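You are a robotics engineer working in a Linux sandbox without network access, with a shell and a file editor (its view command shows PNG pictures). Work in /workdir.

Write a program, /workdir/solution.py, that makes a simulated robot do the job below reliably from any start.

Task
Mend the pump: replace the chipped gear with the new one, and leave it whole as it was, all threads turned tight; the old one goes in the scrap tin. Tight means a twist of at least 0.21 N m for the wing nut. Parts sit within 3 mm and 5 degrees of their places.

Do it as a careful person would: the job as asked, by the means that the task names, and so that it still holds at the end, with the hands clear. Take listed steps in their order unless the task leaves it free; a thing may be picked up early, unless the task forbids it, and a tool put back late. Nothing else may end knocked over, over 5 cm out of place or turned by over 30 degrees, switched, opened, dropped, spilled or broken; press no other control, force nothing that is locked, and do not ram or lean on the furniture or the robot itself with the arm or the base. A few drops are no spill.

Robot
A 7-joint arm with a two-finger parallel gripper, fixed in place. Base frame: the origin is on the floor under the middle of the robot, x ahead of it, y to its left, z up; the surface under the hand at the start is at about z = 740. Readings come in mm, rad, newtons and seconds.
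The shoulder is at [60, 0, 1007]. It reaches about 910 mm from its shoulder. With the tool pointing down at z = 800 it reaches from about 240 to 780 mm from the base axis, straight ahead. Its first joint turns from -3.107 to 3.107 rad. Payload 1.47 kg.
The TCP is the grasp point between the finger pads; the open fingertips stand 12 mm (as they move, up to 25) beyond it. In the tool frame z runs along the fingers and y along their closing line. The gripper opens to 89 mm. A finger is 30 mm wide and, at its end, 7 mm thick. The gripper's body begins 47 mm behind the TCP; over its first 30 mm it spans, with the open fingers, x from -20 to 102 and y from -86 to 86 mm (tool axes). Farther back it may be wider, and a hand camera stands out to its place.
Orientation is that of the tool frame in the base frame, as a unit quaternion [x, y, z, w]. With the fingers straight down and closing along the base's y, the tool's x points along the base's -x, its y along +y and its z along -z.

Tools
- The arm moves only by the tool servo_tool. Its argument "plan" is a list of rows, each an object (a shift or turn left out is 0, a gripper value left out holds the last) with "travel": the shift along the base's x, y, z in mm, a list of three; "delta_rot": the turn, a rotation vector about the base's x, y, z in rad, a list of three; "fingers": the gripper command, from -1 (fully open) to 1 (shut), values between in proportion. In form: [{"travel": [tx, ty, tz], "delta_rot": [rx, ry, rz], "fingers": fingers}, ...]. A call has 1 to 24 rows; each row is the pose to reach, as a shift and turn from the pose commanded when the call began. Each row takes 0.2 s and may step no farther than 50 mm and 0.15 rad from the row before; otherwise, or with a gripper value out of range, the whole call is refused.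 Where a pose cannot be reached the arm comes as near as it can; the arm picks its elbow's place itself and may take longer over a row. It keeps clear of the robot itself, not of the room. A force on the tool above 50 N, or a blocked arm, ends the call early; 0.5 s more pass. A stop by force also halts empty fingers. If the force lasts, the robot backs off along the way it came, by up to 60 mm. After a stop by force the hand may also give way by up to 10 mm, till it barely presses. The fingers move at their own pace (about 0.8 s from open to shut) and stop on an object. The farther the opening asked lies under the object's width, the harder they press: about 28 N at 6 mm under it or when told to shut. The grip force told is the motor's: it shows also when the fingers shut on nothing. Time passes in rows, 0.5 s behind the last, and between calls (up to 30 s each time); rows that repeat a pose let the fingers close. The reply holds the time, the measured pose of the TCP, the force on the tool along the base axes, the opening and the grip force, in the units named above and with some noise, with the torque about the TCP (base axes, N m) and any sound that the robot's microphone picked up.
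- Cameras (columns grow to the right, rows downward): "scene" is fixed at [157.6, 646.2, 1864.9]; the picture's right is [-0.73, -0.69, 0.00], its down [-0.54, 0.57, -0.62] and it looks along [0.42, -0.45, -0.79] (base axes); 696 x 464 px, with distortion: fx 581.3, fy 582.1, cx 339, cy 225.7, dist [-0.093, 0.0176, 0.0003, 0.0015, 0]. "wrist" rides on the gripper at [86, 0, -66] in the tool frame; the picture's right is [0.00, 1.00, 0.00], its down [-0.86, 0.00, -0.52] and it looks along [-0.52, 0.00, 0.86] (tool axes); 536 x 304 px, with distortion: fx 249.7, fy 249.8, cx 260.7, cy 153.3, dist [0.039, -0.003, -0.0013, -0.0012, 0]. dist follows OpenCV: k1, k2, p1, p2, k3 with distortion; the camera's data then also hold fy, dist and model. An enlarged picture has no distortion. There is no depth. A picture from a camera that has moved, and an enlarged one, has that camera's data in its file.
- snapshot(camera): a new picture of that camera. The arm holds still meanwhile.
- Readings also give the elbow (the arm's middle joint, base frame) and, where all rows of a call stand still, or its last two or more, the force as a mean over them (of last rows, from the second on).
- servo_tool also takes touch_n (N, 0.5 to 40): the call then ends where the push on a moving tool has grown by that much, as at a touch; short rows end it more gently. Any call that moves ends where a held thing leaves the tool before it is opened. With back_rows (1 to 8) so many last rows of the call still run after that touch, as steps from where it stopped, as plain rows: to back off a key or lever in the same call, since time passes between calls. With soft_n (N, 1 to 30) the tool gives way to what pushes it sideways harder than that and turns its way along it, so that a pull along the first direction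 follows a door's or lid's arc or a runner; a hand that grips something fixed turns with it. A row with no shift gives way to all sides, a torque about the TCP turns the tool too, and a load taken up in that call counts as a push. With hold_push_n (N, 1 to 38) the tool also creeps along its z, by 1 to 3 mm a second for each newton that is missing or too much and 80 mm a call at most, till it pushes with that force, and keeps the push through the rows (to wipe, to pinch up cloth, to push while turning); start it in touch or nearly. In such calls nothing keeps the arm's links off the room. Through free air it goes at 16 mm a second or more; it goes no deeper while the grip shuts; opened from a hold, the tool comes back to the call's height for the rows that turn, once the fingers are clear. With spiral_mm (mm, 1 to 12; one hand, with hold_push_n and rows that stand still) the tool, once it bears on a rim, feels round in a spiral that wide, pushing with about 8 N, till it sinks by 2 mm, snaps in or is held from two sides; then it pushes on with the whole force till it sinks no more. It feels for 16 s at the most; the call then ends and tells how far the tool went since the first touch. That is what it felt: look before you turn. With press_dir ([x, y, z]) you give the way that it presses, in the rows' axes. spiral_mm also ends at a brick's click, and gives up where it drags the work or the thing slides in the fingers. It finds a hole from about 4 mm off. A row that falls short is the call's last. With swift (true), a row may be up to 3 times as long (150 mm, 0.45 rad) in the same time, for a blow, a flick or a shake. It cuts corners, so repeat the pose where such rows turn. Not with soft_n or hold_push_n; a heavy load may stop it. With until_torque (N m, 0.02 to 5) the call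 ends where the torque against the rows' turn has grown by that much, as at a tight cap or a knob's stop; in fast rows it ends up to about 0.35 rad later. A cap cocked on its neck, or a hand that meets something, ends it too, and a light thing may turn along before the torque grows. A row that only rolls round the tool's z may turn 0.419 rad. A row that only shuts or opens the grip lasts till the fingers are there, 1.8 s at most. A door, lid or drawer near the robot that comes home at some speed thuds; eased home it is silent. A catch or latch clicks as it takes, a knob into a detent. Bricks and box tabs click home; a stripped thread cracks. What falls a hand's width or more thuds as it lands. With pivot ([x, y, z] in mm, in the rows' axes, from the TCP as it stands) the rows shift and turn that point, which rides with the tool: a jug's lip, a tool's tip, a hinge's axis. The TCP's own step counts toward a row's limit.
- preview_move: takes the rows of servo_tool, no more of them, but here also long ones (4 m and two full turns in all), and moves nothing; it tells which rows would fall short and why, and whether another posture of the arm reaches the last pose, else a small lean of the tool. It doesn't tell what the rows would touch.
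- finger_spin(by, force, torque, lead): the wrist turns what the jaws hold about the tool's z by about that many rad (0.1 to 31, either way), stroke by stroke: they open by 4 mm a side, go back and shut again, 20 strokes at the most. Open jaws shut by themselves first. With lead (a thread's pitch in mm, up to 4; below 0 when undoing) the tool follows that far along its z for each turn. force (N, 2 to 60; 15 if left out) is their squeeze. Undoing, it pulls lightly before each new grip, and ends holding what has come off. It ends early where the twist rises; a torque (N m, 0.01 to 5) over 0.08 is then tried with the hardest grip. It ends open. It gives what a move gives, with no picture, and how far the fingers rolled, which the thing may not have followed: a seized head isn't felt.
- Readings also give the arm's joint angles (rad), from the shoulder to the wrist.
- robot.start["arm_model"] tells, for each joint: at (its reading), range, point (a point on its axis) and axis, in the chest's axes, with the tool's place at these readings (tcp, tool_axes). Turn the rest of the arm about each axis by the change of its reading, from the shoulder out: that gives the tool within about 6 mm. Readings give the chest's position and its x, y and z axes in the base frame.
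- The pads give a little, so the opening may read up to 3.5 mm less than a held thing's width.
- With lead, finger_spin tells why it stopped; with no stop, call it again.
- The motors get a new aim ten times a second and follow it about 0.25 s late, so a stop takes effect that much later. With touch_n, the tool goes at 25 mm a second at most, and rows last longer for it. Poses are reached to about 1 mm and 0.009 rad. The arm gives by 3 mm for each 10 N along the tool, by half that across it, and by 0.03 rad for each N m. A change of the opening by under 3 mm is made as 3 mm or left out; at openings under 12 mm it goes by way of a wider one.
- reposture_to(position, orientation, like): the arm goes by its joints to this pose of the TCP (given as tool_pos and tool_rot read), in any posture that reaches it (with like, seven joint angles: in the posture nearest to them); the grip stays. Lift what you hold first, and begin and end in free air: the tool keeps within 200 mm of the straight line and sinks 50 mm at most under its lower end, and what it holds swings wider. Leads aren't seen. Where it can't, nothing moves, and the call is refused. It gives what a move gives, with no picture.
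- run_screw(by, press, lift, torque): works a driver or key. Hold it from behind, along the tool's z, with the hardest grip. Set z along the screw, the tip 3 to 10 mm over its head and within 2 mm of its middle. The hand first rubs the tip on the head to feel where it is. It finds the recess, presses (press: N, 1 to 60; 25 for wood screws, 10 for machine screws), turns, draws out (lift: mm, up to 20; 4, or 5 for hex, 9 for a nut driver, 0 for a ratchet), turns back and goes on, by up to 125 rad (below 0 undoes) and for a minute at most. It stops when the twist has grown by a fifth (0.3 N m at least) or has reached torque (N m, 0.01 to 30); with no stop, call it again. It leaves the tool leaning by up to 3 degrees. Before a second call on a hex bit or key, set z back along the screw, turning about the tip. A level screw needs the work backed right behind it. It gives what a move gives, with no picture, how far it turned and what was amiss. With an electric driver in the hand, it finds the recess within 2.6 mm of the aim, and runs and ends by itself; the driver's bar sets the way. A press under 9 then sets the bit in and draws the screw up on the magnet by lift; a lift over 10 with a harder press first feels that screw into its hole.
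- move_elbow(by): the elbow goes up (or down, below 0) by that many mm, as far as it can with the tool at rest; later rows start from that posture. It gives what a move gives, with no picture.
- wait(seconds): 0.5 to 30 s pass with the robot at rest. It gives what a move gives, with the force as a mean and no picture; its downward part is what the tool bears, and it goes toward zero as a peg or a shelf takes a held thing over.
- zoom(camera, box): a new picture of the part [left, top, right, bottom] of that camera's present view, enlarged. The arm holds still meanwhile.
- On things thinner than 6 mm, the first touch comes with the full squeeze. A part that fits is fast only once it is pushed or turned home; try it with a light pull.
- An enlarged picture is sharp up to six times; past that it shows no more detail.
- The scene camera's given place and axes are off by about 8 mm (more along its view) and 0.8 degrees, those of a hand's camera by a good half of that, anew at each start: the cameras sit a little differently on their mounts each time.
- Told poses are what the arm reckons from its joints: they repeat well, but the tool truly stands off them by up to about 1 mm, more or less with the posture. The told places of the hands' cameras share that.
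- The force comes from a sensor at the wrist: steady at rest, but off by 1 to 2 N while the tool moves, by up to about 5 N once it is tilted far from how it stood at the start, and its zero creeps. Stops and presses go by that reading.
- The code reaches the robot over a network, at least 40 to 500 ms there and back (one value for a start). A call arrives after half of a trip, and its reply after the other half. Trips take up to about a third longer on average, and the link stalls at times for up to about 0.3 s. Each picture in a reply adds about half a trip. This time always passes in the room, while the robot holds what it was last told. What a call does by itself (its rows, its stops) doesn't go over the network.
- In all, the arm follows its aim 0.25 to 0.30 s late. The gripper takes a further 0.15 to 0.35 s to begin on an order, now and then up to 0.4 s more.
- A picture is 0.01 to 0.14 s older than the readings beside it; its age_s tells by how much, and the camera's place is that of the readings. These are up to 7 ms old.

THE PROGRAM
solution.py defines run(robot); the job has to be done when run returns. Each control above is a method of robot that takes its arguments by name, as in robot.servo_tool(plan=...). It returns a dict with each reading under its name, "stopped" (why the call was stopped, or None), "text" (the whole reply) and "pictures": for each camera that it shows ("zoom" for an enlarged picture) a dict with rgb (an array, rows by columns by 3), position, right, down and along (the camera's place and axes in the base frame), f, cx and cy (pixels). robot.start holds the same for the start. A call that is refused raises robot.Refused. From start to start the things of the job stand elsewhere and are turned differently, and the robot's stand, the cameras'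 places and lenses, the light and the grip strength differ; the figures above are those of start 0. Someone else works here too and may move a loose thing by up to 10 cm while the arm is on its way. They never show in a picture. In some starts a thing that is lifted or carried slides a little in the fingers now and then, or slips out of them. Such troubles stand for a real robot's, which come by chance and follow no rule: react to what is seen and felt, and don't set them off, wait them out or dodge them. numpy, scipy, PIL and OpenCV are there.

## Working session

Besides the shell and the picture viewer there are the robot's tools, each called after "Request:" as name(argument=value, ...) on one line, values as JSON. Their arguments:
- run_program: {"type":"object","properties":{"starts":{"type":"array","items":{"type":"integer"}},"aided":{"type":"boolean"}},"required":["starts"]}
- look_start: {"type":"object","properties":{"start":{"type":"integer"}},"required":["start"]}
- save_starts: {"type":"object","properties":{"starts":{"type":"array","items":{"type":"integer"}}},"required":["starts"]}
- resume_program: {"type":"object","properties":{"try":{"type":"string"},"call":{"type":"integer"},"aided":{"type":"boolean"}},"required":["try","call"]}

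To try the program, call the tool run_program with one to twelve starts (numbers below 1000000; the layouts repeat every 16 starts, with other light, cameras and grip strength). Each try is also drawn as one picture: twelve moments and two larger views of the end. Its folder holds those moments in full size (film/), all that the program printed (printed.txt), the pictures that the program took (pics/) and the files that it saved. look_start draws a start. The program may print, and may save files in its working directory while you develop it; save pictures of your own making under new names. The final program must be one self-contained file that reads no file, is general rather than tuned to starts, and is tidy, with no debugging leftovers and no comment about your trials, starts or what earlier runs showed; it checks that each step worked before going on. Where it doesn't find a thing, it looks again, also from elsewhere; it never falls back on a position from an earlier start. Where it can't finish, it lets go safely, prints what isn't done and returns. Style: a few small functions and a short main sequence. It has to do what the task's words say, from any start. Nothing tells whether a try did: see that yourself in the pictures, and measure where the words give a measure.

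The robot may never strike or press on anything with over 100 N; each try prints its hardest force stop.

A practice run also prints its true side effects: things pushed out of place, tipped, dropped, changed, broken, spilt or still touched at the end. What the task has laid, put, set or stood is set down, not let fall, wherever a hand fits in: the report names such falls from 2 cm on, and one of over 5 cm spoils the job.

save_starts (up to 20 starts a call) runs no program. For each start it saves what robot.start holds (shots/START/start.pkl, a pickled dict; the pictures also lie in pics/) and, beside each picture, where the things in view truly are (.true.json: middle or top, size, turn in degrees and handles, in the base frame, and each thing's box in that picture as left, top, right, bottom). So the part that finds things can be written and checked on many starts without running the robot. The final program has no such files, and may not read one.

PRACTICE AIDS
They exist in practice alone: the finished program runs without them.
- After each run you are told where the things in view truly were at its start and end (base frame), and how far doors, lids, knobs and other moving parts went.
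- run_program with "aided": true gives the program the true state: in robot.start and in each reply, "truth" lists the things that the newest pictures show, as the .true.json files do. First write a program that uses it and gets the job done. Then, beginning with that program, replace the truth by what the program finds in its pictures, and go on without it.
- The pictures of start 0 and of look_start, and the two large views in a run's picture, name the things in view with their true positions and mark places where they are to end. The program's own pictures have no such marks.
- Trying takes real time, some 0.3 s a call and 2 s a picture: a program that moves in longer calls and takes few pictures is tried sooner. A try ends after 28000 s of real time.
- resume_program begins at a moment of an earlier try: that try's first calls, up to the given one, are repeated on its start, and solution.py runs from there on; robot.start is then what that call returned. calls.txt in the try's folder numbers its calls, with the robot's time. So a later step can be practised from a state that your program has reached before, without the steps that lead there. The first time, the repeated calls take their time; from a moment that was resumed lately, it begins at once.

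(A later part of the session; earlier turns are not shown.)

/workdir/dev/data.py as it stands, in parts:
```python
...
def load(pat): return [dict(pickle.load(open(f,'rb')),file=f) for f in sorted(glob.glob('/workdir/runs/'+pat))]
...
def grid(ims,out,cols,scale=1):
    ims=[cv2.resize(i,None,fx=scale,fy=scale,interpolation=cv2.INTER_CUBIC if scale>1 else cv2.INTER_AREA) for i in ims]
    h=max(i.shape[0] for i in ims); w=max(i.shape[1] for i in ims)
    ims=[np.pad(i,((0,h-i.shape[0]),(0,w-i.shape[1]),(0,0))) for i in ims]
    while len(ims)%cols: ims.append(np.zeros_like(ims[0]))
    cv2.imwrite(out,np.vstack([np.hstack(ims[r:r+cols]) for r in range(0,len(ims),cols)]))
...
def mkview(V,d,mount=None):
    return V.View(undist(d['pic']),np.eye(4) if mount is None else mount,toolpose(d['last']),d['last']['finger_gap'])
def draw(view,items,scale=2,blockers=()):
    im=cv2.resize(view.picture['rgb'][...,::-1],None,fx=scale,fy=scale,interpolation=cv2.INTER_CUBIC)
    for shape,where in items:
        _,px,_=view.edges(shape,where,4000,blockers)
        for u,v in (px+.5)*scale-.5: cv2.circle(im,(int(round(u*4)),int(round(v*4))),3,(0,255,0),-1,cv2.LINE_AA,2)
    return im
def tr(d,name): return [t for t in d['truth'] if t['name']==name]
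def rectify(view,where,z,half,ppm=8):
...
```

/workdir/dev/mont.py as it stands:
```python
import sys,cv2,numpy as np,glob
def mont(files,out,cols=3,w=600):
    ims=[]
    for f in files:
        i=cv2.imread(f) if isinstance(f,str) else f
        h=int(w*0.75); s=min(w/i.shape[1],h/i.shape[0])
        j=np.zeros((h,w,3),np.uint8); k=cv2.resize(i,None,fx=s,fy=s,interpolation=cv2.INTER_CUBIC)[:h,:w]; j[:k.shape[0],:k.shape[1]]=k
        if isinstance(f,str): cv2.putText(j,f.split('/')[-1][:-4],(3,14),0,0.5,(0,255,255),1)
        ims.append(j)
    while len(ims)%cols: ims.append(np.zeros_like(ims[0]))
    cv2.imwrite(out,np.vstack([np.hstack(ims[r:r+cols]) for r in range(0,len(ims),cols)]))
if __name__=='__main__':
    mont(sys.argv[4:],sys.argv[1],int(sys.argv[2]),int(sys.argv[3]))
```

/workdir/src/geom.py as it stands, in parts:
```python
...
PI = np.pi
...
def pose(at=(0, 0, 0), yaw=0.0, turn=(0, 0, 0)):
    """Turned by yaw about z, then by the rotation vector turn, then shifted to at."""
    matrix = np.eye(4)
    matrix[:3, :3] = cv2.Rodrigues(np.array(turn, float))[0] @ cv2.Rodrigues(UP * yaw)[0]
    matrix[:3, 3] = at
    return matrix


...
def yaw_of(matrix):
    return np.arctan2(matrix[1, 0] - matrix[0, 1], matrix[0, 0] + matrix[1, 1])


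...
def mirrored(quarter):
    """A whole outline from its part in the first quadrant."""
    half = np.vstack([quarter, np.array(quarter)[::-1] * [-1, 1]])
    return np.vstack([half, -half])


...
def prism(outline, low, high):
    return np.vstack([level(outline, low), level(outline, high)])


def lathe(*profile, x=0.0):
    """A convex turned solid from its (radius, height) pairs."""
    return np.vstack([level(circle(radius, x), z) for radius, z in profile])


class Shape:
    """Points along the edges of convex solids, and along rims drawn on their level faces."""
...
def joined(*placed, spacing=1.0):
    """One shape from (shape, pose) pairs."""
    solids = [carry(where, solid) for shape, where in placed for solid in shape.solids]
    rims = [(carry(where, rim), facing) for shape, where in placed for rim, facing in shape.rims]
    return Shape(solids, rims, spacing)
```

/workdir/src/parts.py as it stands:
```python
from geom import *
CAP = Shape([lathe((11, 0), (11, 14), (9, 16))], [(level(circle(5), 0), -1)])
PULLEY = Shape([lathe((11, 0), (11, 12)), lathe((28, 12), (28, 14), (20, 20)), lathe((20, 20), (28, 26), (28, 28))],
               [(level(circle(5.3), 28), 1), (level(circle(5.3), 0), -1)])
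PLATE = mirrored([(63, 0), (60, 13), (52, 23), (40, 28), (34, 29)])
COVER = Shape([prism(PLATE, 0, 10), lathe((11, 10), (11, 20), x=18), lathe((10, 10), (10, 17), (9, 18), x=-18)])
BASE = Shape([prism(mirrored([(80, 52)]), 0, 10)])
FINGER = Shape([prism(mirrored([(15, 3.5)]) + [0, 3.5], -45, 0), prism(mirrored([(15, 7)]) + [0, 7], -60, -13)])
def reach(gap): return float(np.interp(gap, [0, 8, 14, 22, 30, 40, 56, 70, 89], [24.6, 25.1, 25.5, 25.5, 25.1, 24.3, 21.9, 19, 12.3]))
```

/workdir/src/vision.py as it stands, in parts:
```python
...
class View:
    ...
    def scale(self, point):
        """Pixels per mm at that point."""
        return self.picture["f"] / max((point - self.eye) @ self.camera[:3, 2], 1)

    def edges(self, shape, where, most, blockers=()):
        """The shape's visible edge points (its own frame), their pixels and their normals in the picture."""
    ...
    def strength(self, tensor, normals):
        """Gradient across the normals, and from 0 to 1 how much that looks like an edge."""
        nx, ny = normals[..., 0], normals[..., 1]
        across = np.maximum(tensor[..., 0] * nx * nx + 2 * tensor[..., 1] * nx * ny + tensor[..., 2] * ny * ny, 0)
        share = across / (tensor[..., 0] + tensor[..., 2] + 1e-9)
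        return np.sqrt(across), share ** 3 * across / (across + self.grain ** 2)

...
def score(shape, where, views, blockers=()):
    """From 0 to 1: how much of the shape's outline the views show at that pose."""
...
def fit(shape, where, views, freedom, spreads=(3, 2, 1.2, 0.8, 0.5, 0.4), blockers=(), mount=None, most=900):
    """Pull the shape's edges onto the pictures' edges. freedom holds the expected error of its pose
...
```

View /workdir/dev/m1.png

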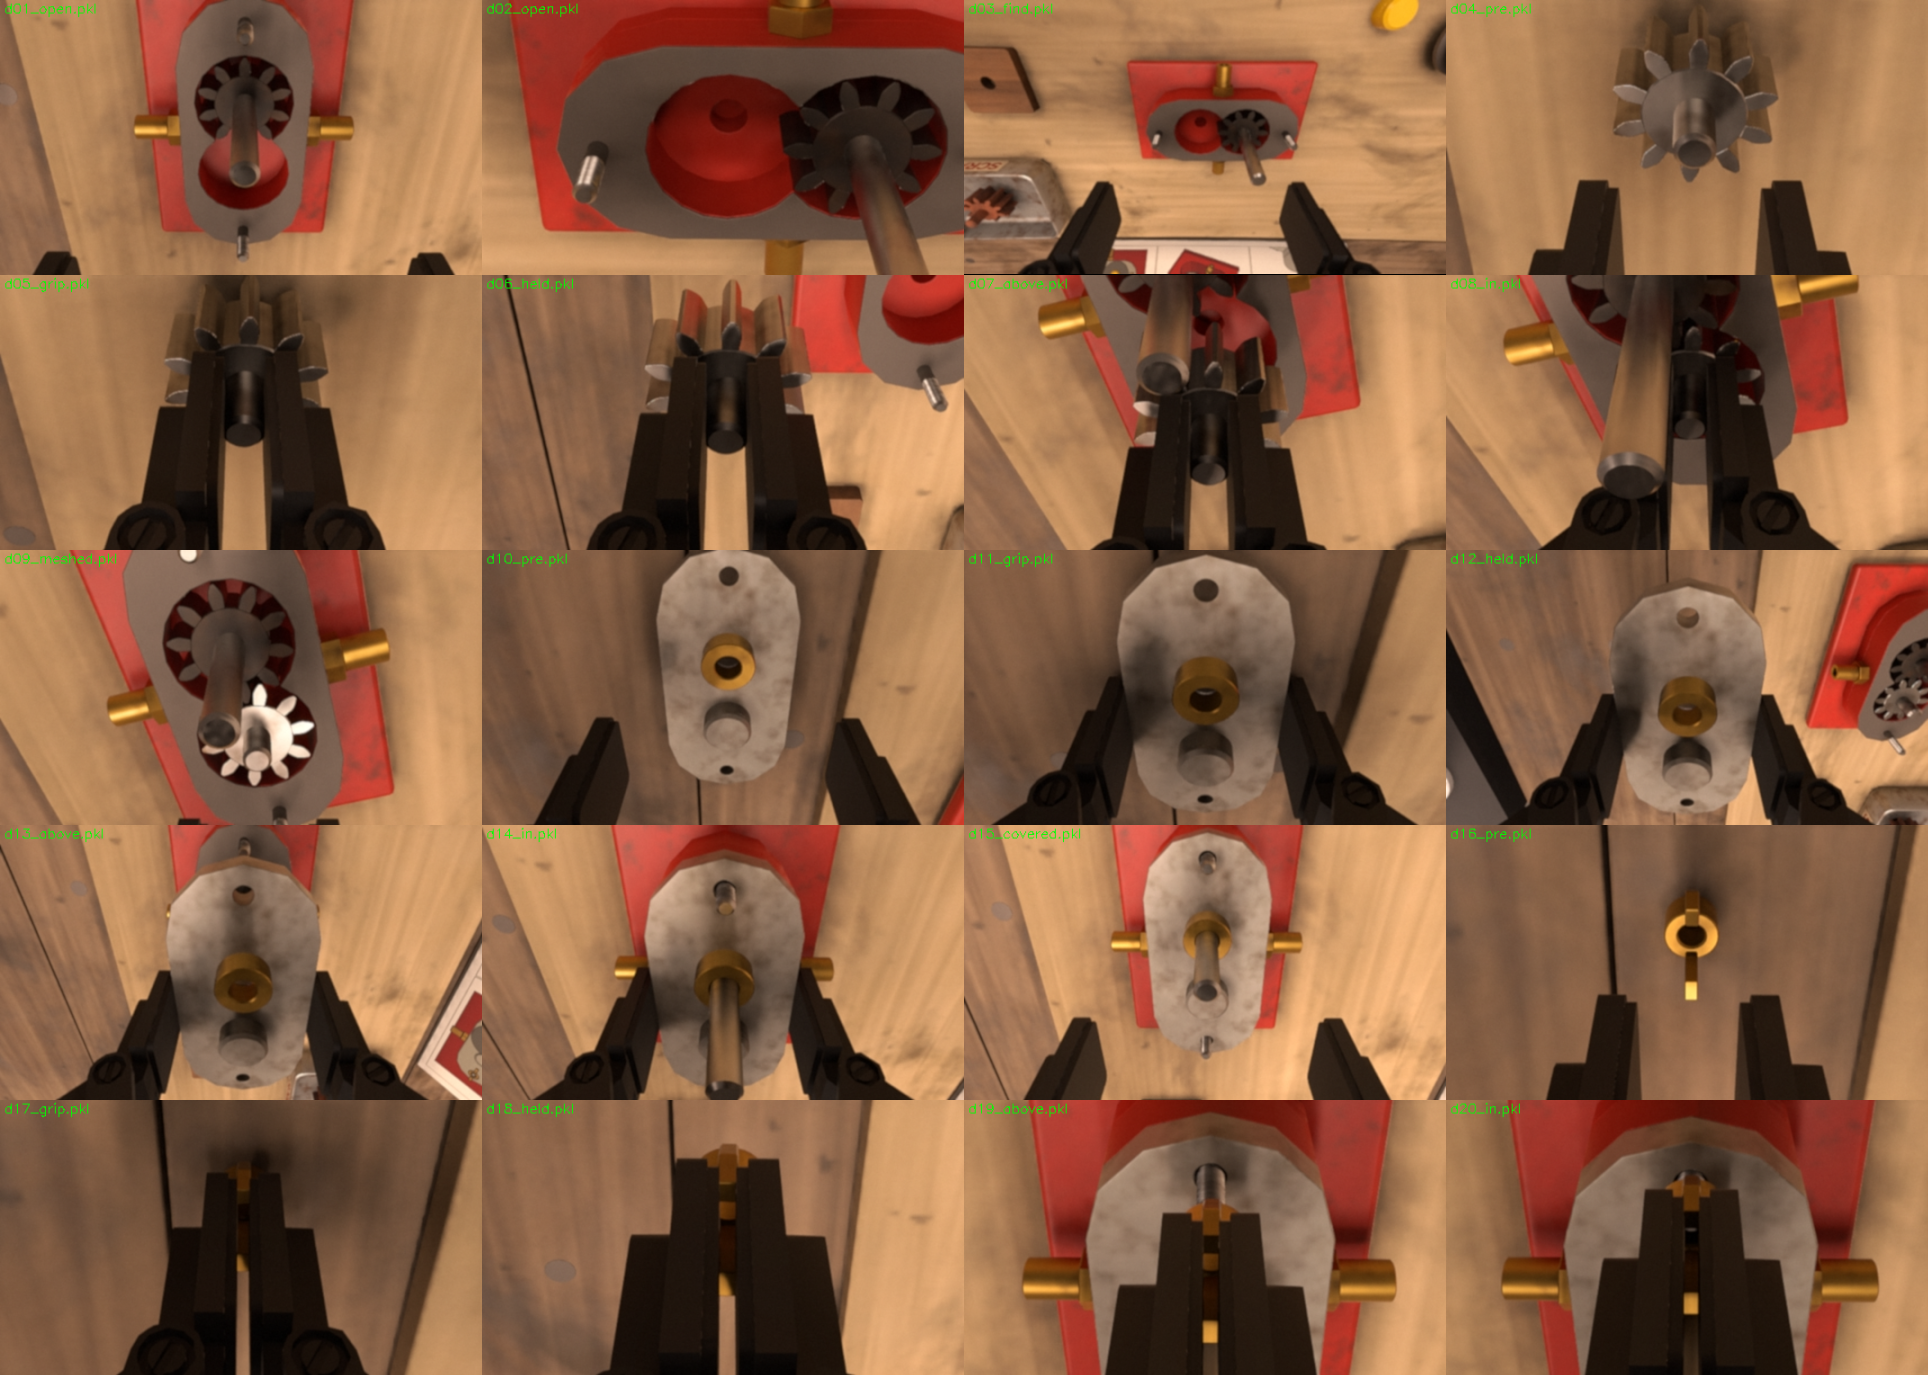

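View /workdir/dev/m2.png

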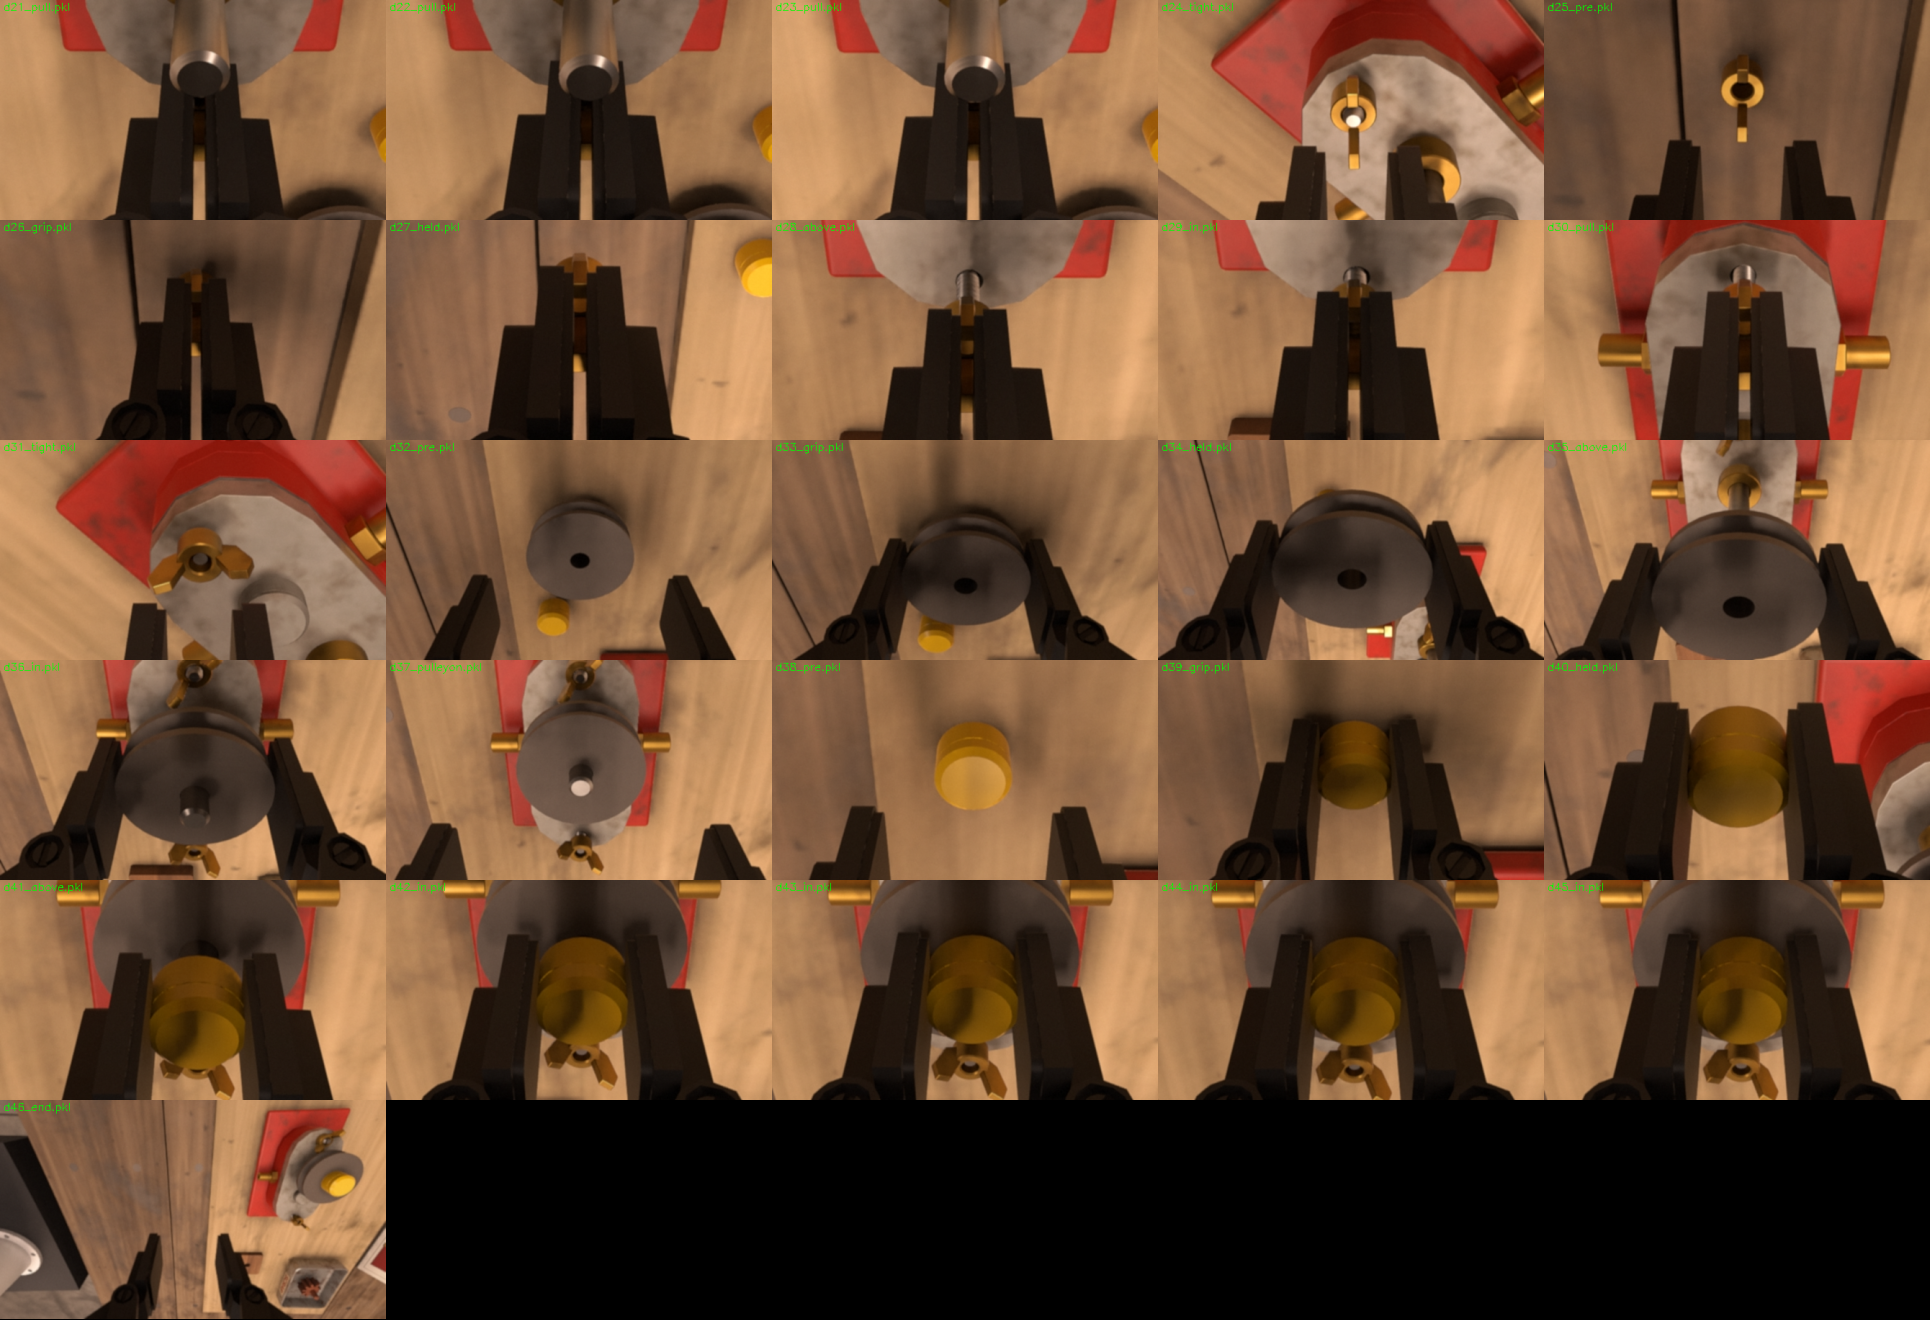

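```bash
cd /workdir/dev; cat > dims.py <<'E'
from data import *
import vision as V, time
from vision import *
def cost(shape, sets):
    tot=0;n=0
    for where,views,bl in sets:
        for v in views:
            _,px,nr=v.edges(shape,where,3000,bl)
            if not len(px): continue
            sc=v.scale(where[:3,3])
            t=cv2.remap(v.tensor,px[None].astype(np.float32),None,cv2.INTER_LINEAR)[0]
            g,q=v.strength(t,nr); tot+=(np.sqrt(g)*q).sum(); n+=len(px)
    return tot/n
def tune(make,p,sets,steps=(1,.5,.25),keys=None,verbose=True):
    p=dict(p); best=cost(make(**p),sets)
    for s in steps:
        for it in range(3):
            ch=False
            for k in keys or p:
                for sg in (1,-1):
                    while True:
                        q=dict(p); q[k]=round(q[k]+sg*s,3)
                        try: c=cost(make(**q),sets)
                        except Exception: break
                        if c>best*1.0005: best=c;p=q;ch=True
                        else: break
            if not ch: break
    if verbose: print(round(best,4),p)
    return p
E
cat > t2.py <<'E'
from dims import *
def stadium(r,c): 
    a=np.radians([0,30,60,90]); return mirrored(np.c_[c+r*np.cos(a),r*np.sin(a)])
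PL=stadium(29,34)
COV=Shape([prism(PL,0,10)])
CAPs=Shape([lathe((11,0),(11,14),(9,16))]); PUL=Shape([lathe((28,12),(28,14),(20,20)),lathe((20,20),(28,26),(28,28))])
PUMP=joined((COV,pose((0,0,42))),(PUL,pose((18,0,62))),(CAPs,pose((18,0,91))))
sets=[]
for st in (33,36,40,44,47,48):
    ds=load('012_start%d/*cal.pkl'%st); vs=[mkview(V,d) for d in ds]
    c=tr(ds[0],'pump cover')[0]['centre']; W=pose((c[0],c[1],752),PI/2)
    W2,M=fit(PUMP,W,vs,[5,5,0,0,0,.05],spreads=(5,4,3,2,1.5,1,.7,.5,.4),mount=np.eye(4),most=2000)
    print(st,(W2[:3,3]-W[:3,3]).round(2),np.degrees(yaw_of(W2)).round(2),M[:3,3].round(1),np.degrees(Rotation.from_matrix(M[:3,:3]).as_rotvec()).round(2),score(PUMP,W2,vs))
    sets.append((W2,vs,[(PUMP,W2)]))
tune(lambda a,b,h:Shape([prism(mirrored([(a,b)]),0,h)]),dict(a=78,b=50,h=8),sets)
tune(lambda r,c,l:Shape([prism(stadium(r,c),l,42)]),dict(r=29,c=34,l=8),sets)
tune(lambda r,h,r2,h2:Shape([lathe((r,52),(r,h),(r2,h2),x=-18)]),dict(r=11,h=59,r2=10,h2=60),sets)
s2=[(a,b,[]) for a,b,c in sets]
tune(lambda z,h,r2,h2,r:Shape([lathe((r,z),(r,h),(r2,h2),x=18)]),dict(z=91,h=105,r2=9,h2=107,r=11),s2)
s3=[(a,b,[(CAPs,a@pose((18,0,91)))]) for a,b,c in sets]
tune(lambda a,b,c,d,r:Shape([lathe((r,a),(r,b),(20,82),x=18),lathe((20,82),(r,c),(r,d),x=18)]),dict(a=74,b=76,c=88,d=90,r=28),s3)
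W2,vs,_=sets[-1]
grid([draw(v,[(PUMP,W2)],1.8) for v in vs],'m1.png',2)
E
time python t2.py
```

```text
33 [-0.44 -0.39  0.  ] 89.33 [-2.1  3.6 -5.6] [-0.14 -0.03  0.63] 0.6214789038887477
36 [-0.04 -0.25  0.  ] 90.05 [-1.   0.3 -0.8] [0.43 0.02 0.17] 0.6722216781508351
40 [0.06 0.41 0.  ] 89.67 [-4.7  1.6  0.9] [-0.25 -0.45  0.27] 0.607329822190195
44 [-0.24  0.07  0.  ] 90.19 [-0.8 -2.8 -1.3] [-0.5   0.44 -0.  ] 0.6732326602591615
47 [-0.42  0.63  0.  ] 89.8 [-2.3 -1.4 -8.4] [-0.1   0.13 -0.15] 0.6503044813645564
48 [ 0.32 -0.13  0.  ] 91.26 [ 0.7  4.9 -0.4] [-0.19  0.22 -0.37] 0.5973677040121165
0.3726 {'a': 80, 'b': 49.75, 'h': 9.5}
0.3655 {'r': 29, 'c': 34, 'l': 13.5}
0.1674 {'r': 10.75, 'h': 60.5, 'r2': 10, 'h2': 60}
0.4456 {'z': 91.0, 'h': 105.75, 'r2': 9, 'h2': 107, 'r': 10.75}
0.2497 {'a': 76, 'b': 76, 'c': 87, 'd': 90, 'r': 28}
real	0m11.538s
user	0m11.547s
sys	0m0.142s
```

```bash
cd /workdir/dev; cat >> t2.py <<'E'
B=Shape([prism(mirrored([(80,50)]),0,10),prism(PL,10,42)])
ALL=joined((PUMP,pose()),(B,pose()))
W2,vs,_=sets[1]
grid([draw(v,[(ALL,W2)],1.8) for v in vs],'m1.png',2)
E
sed -i 's/^tune/#tune/' t2.py; python t2.py >/dev/null
```

```text
(no output)
```

View /workdir/dev/m1.png

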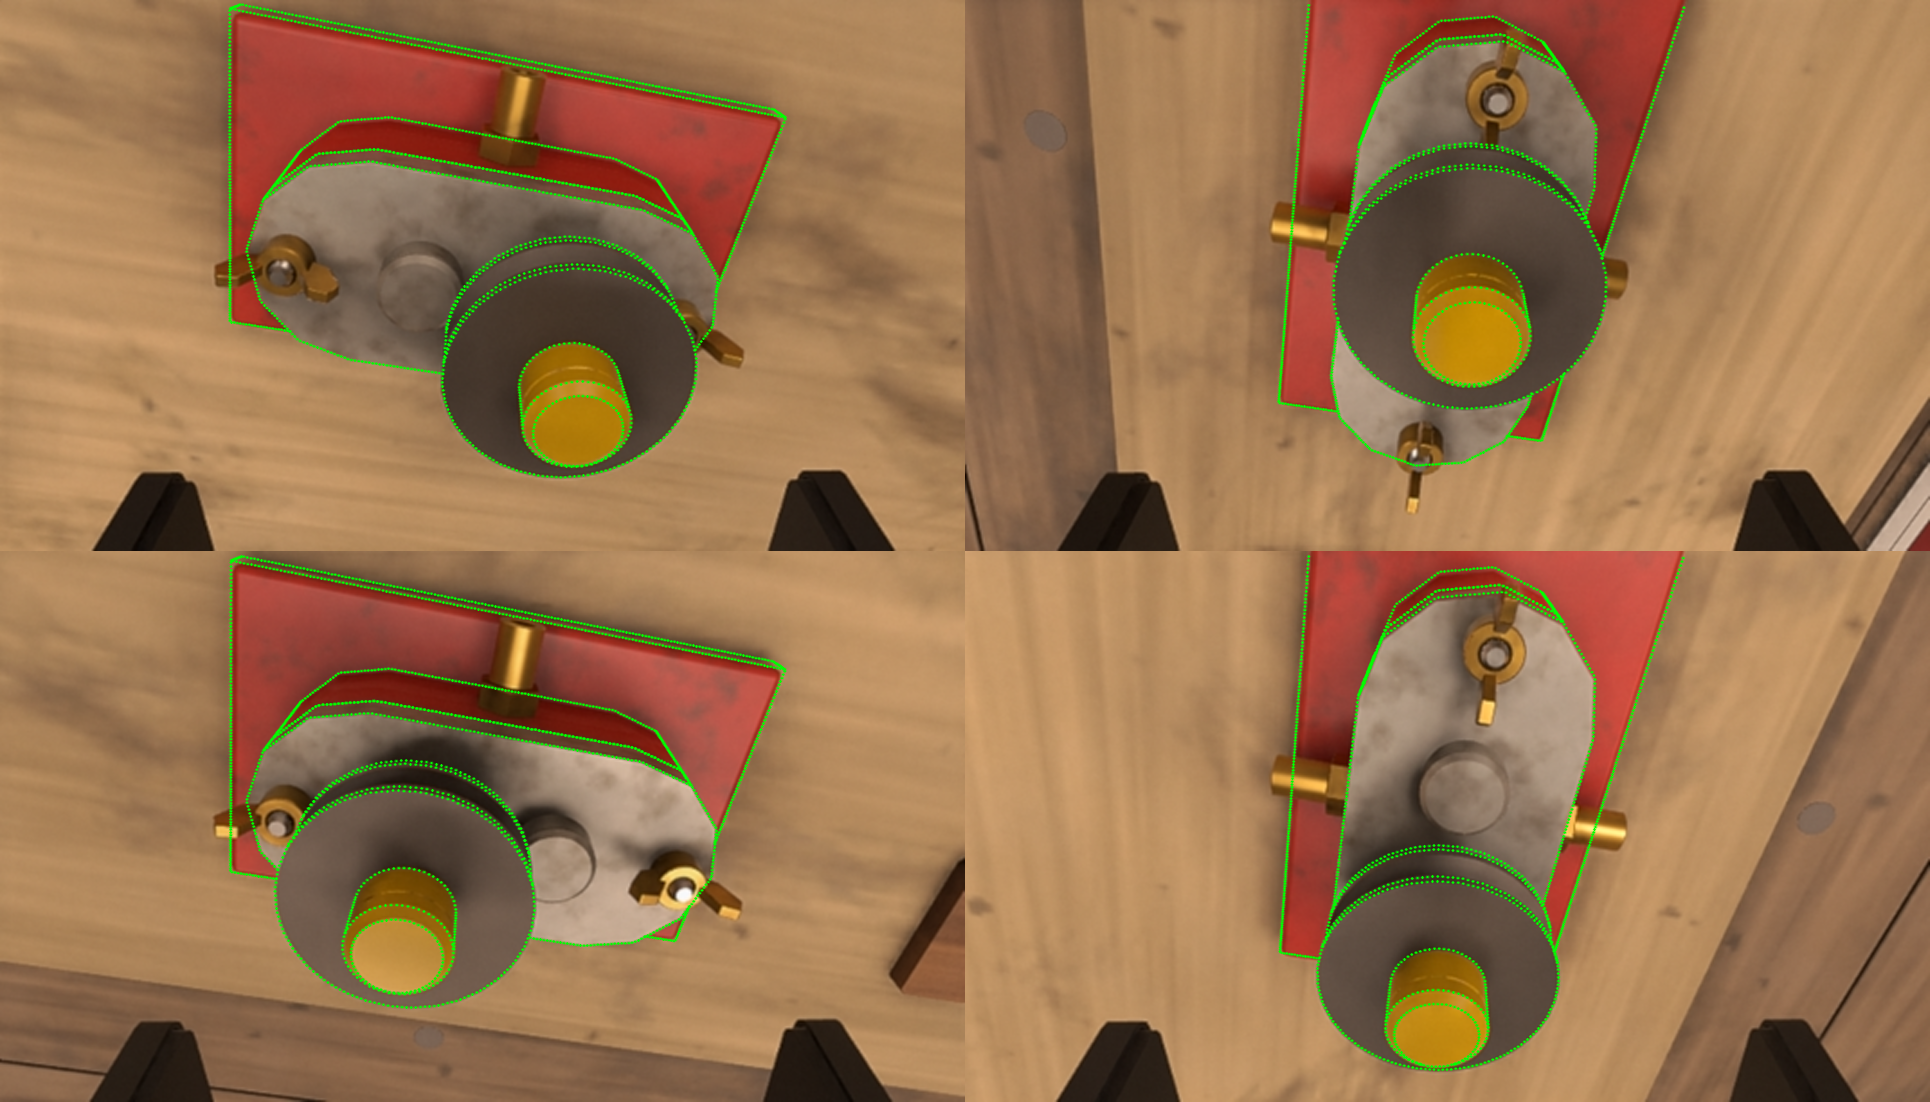

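```bash
cd /workdir/dev; cat > cal12.py <<'E'
from dims import *
def stadium(r,c): 
    a=np.radians([0,30,60,90]); return mirrored(np.c_[c+r*np.cos(a),r*np.sin(a)])
PL=stadium(29,34)
COV=Shape([prism(PL,0,10)])
CAPs=Shape([lathe((10.8,0),(10.8,14.5),(9,16))]); PUL=Shape([lathe((28,13),(28,14),(20,20)),lathe((20,20),(28,26),(28,28))])
B=Shape([prism(mirrored([(79.7,49.7)]),0.5,9.5),prism(PL,10,42)])
PUMP=joined((B,pose()),(COV,pose((0,0,42))),(PUL,pose((18,0,62))),(CAPs,pose((18,0,91))))
out={}
for st in (33,34,36,38,39,40,43,44,45,46,47,48):
    ds=load('012_start%d/*cal.pkl'%st); vs=[mkview(V,d) for d in ds]
    c=tr(ds[0],'pump cover')[0]['centre']; W=pose((c[0],c[1],752),PI/2)
    W2,M=fit(PUMP,W,vs,[5,5,0,0,0,0],spreads=(6,5,4,3,2,1.5,1,.7,.5,.4),mount=np.eye(4),most=2000)
    print(st,(W2[:3,3]-W[:3,3]).round(2),np.degrees(yaw_of(W2)).round(2),M[:3,3].round(1),np.degrees(Rotation.from_matrix(M[:3,:3]).as_rotvec()).round(2),score(PUMP,W2,vs))
    out[st]=(W2,M)
pickle.dump(out,open('cal12.pkl','wb'))
E
python cal12.py; cat > t3.py <<'E'
from dims import *
C=pickle.load(open('cal12.pkl','rb')); ims=[]
for st in (36,44,33):
    W,M=C[st]; ds=load('012_start%d/*cal.pkl'%st)+load('012_start%d/*bare.pkl'%st); vs=[mkview(V,d,M) for d in ds]
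    for k,sg in ((0,1),(2,-1),(4,1)):
        P=W@pose((-52,sg*1.5,52),0,(-PI/2,0,0))@pose((0,-10,0))
        ims.append(rectify(vs[k],P,0,(20,12),16))
grid(ims,'m1.png',3)
ims=[]
for st in (36,44,33):
    W,M=C[st]; ds=load('012_start%d/*_gear.pkl'%st); vs=[mkview(V,d,M) for d in ds]
    t=tr(ds[0],'new gear')[0]; print(t)
    for v in vs: ims.append(rectify(v,pose(np.array(t['centre'])-[0,0,22],np.radians(t['yaw'])),28,(25,25),13))
grid(ims,'m2.png',3)
E
python t3.py
```

```text
33 [-0.39 -0.36  0.  ] 90.0 [-2.9  4.9 -5.3] [0.3  0.25 0.11] 0.6272918850930858
34 [0.21 0.1  0.  ] 90.0 [ 0.8  3.  -0.7] [ 0.63  0.38 -0.  ] 0.6714970394861403
36 [-0.06 -0.26  0.  ] 90.0 [-1.1  1.6 -0.6] [0.85 0.05 0.18] 0.662797572642316
38 [-0.21  0.39  0.  ] 90.0 [5.9 0.3 4. ] [-0.31  0.13 -0.2 ] 0.6384938283970563
39 [-0.23  0.08  0.  ] 90.0 [-0.  -4.  -3.4] [0.23 0.31 0.28] 0.6015492648299928
40 [0.06 0.47 0.  ] 90.0 [-5.1  2.6  1.1] [ 0.07 -0.31  0.02] 0.6054078788341639
43 [-0.02  0.25  0.  ] 90.0 [-0.4  6.7  2.4] [ 0.18 -0.12  0.11] 0.6743173983794429
44 [-0.29  0.08  0.  ] 90.0 [-0.8 -2.1 -1.1] [-0.25  0.41  0.14] 0.6533820278644717
45 [-0.12  0.25  0.  ] 90.0 [ 0.8  3.2 -2. ] [ 0.57 -0.1   0.37] 0.6778372083211719
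46 [0.02 0.37 0.  ] 90.0 [ 0.9  0.6 -4.9] [ 0.17  0.18 -0.22] 0.6057153947949825
47 [-0.41  0.66  0.  ] 90.0 [-2.6  0.  -8.3] [ 0.36  0.23 -0.35] 0.6376809291276424
48 [ 0.51 -0.04  0.  ] 90.0 [ 2.6  6.7 -0.3] [ 0.43 -0.42  0.8 ] 0.5809191367083262
{'name': 'new gear', 'centre': [517.0, -2.0, 774.0], 'size': [42.0, 40.0, 44.0], 'yaw': -36.0, 'tilt': 0, 'foot_top_z': [752.0, 796.0]}
{'name': 'new gear', 'centre': [590.0, 76.0, 774.0], 'size': [42.0, 40.0, 44.0], 'yaw': -158.0, 'tilt': 0, 'foot_top_z': [752.0, 796.0]}
{'name': 'new gear', 'centre': [553.0, 67.0, 773.0], 'size': [42.0, 40.0, 44.0], 'yaw': 121.0, 'tilt': 27, 'foot_top_z': [742.0, 804.0]}
```

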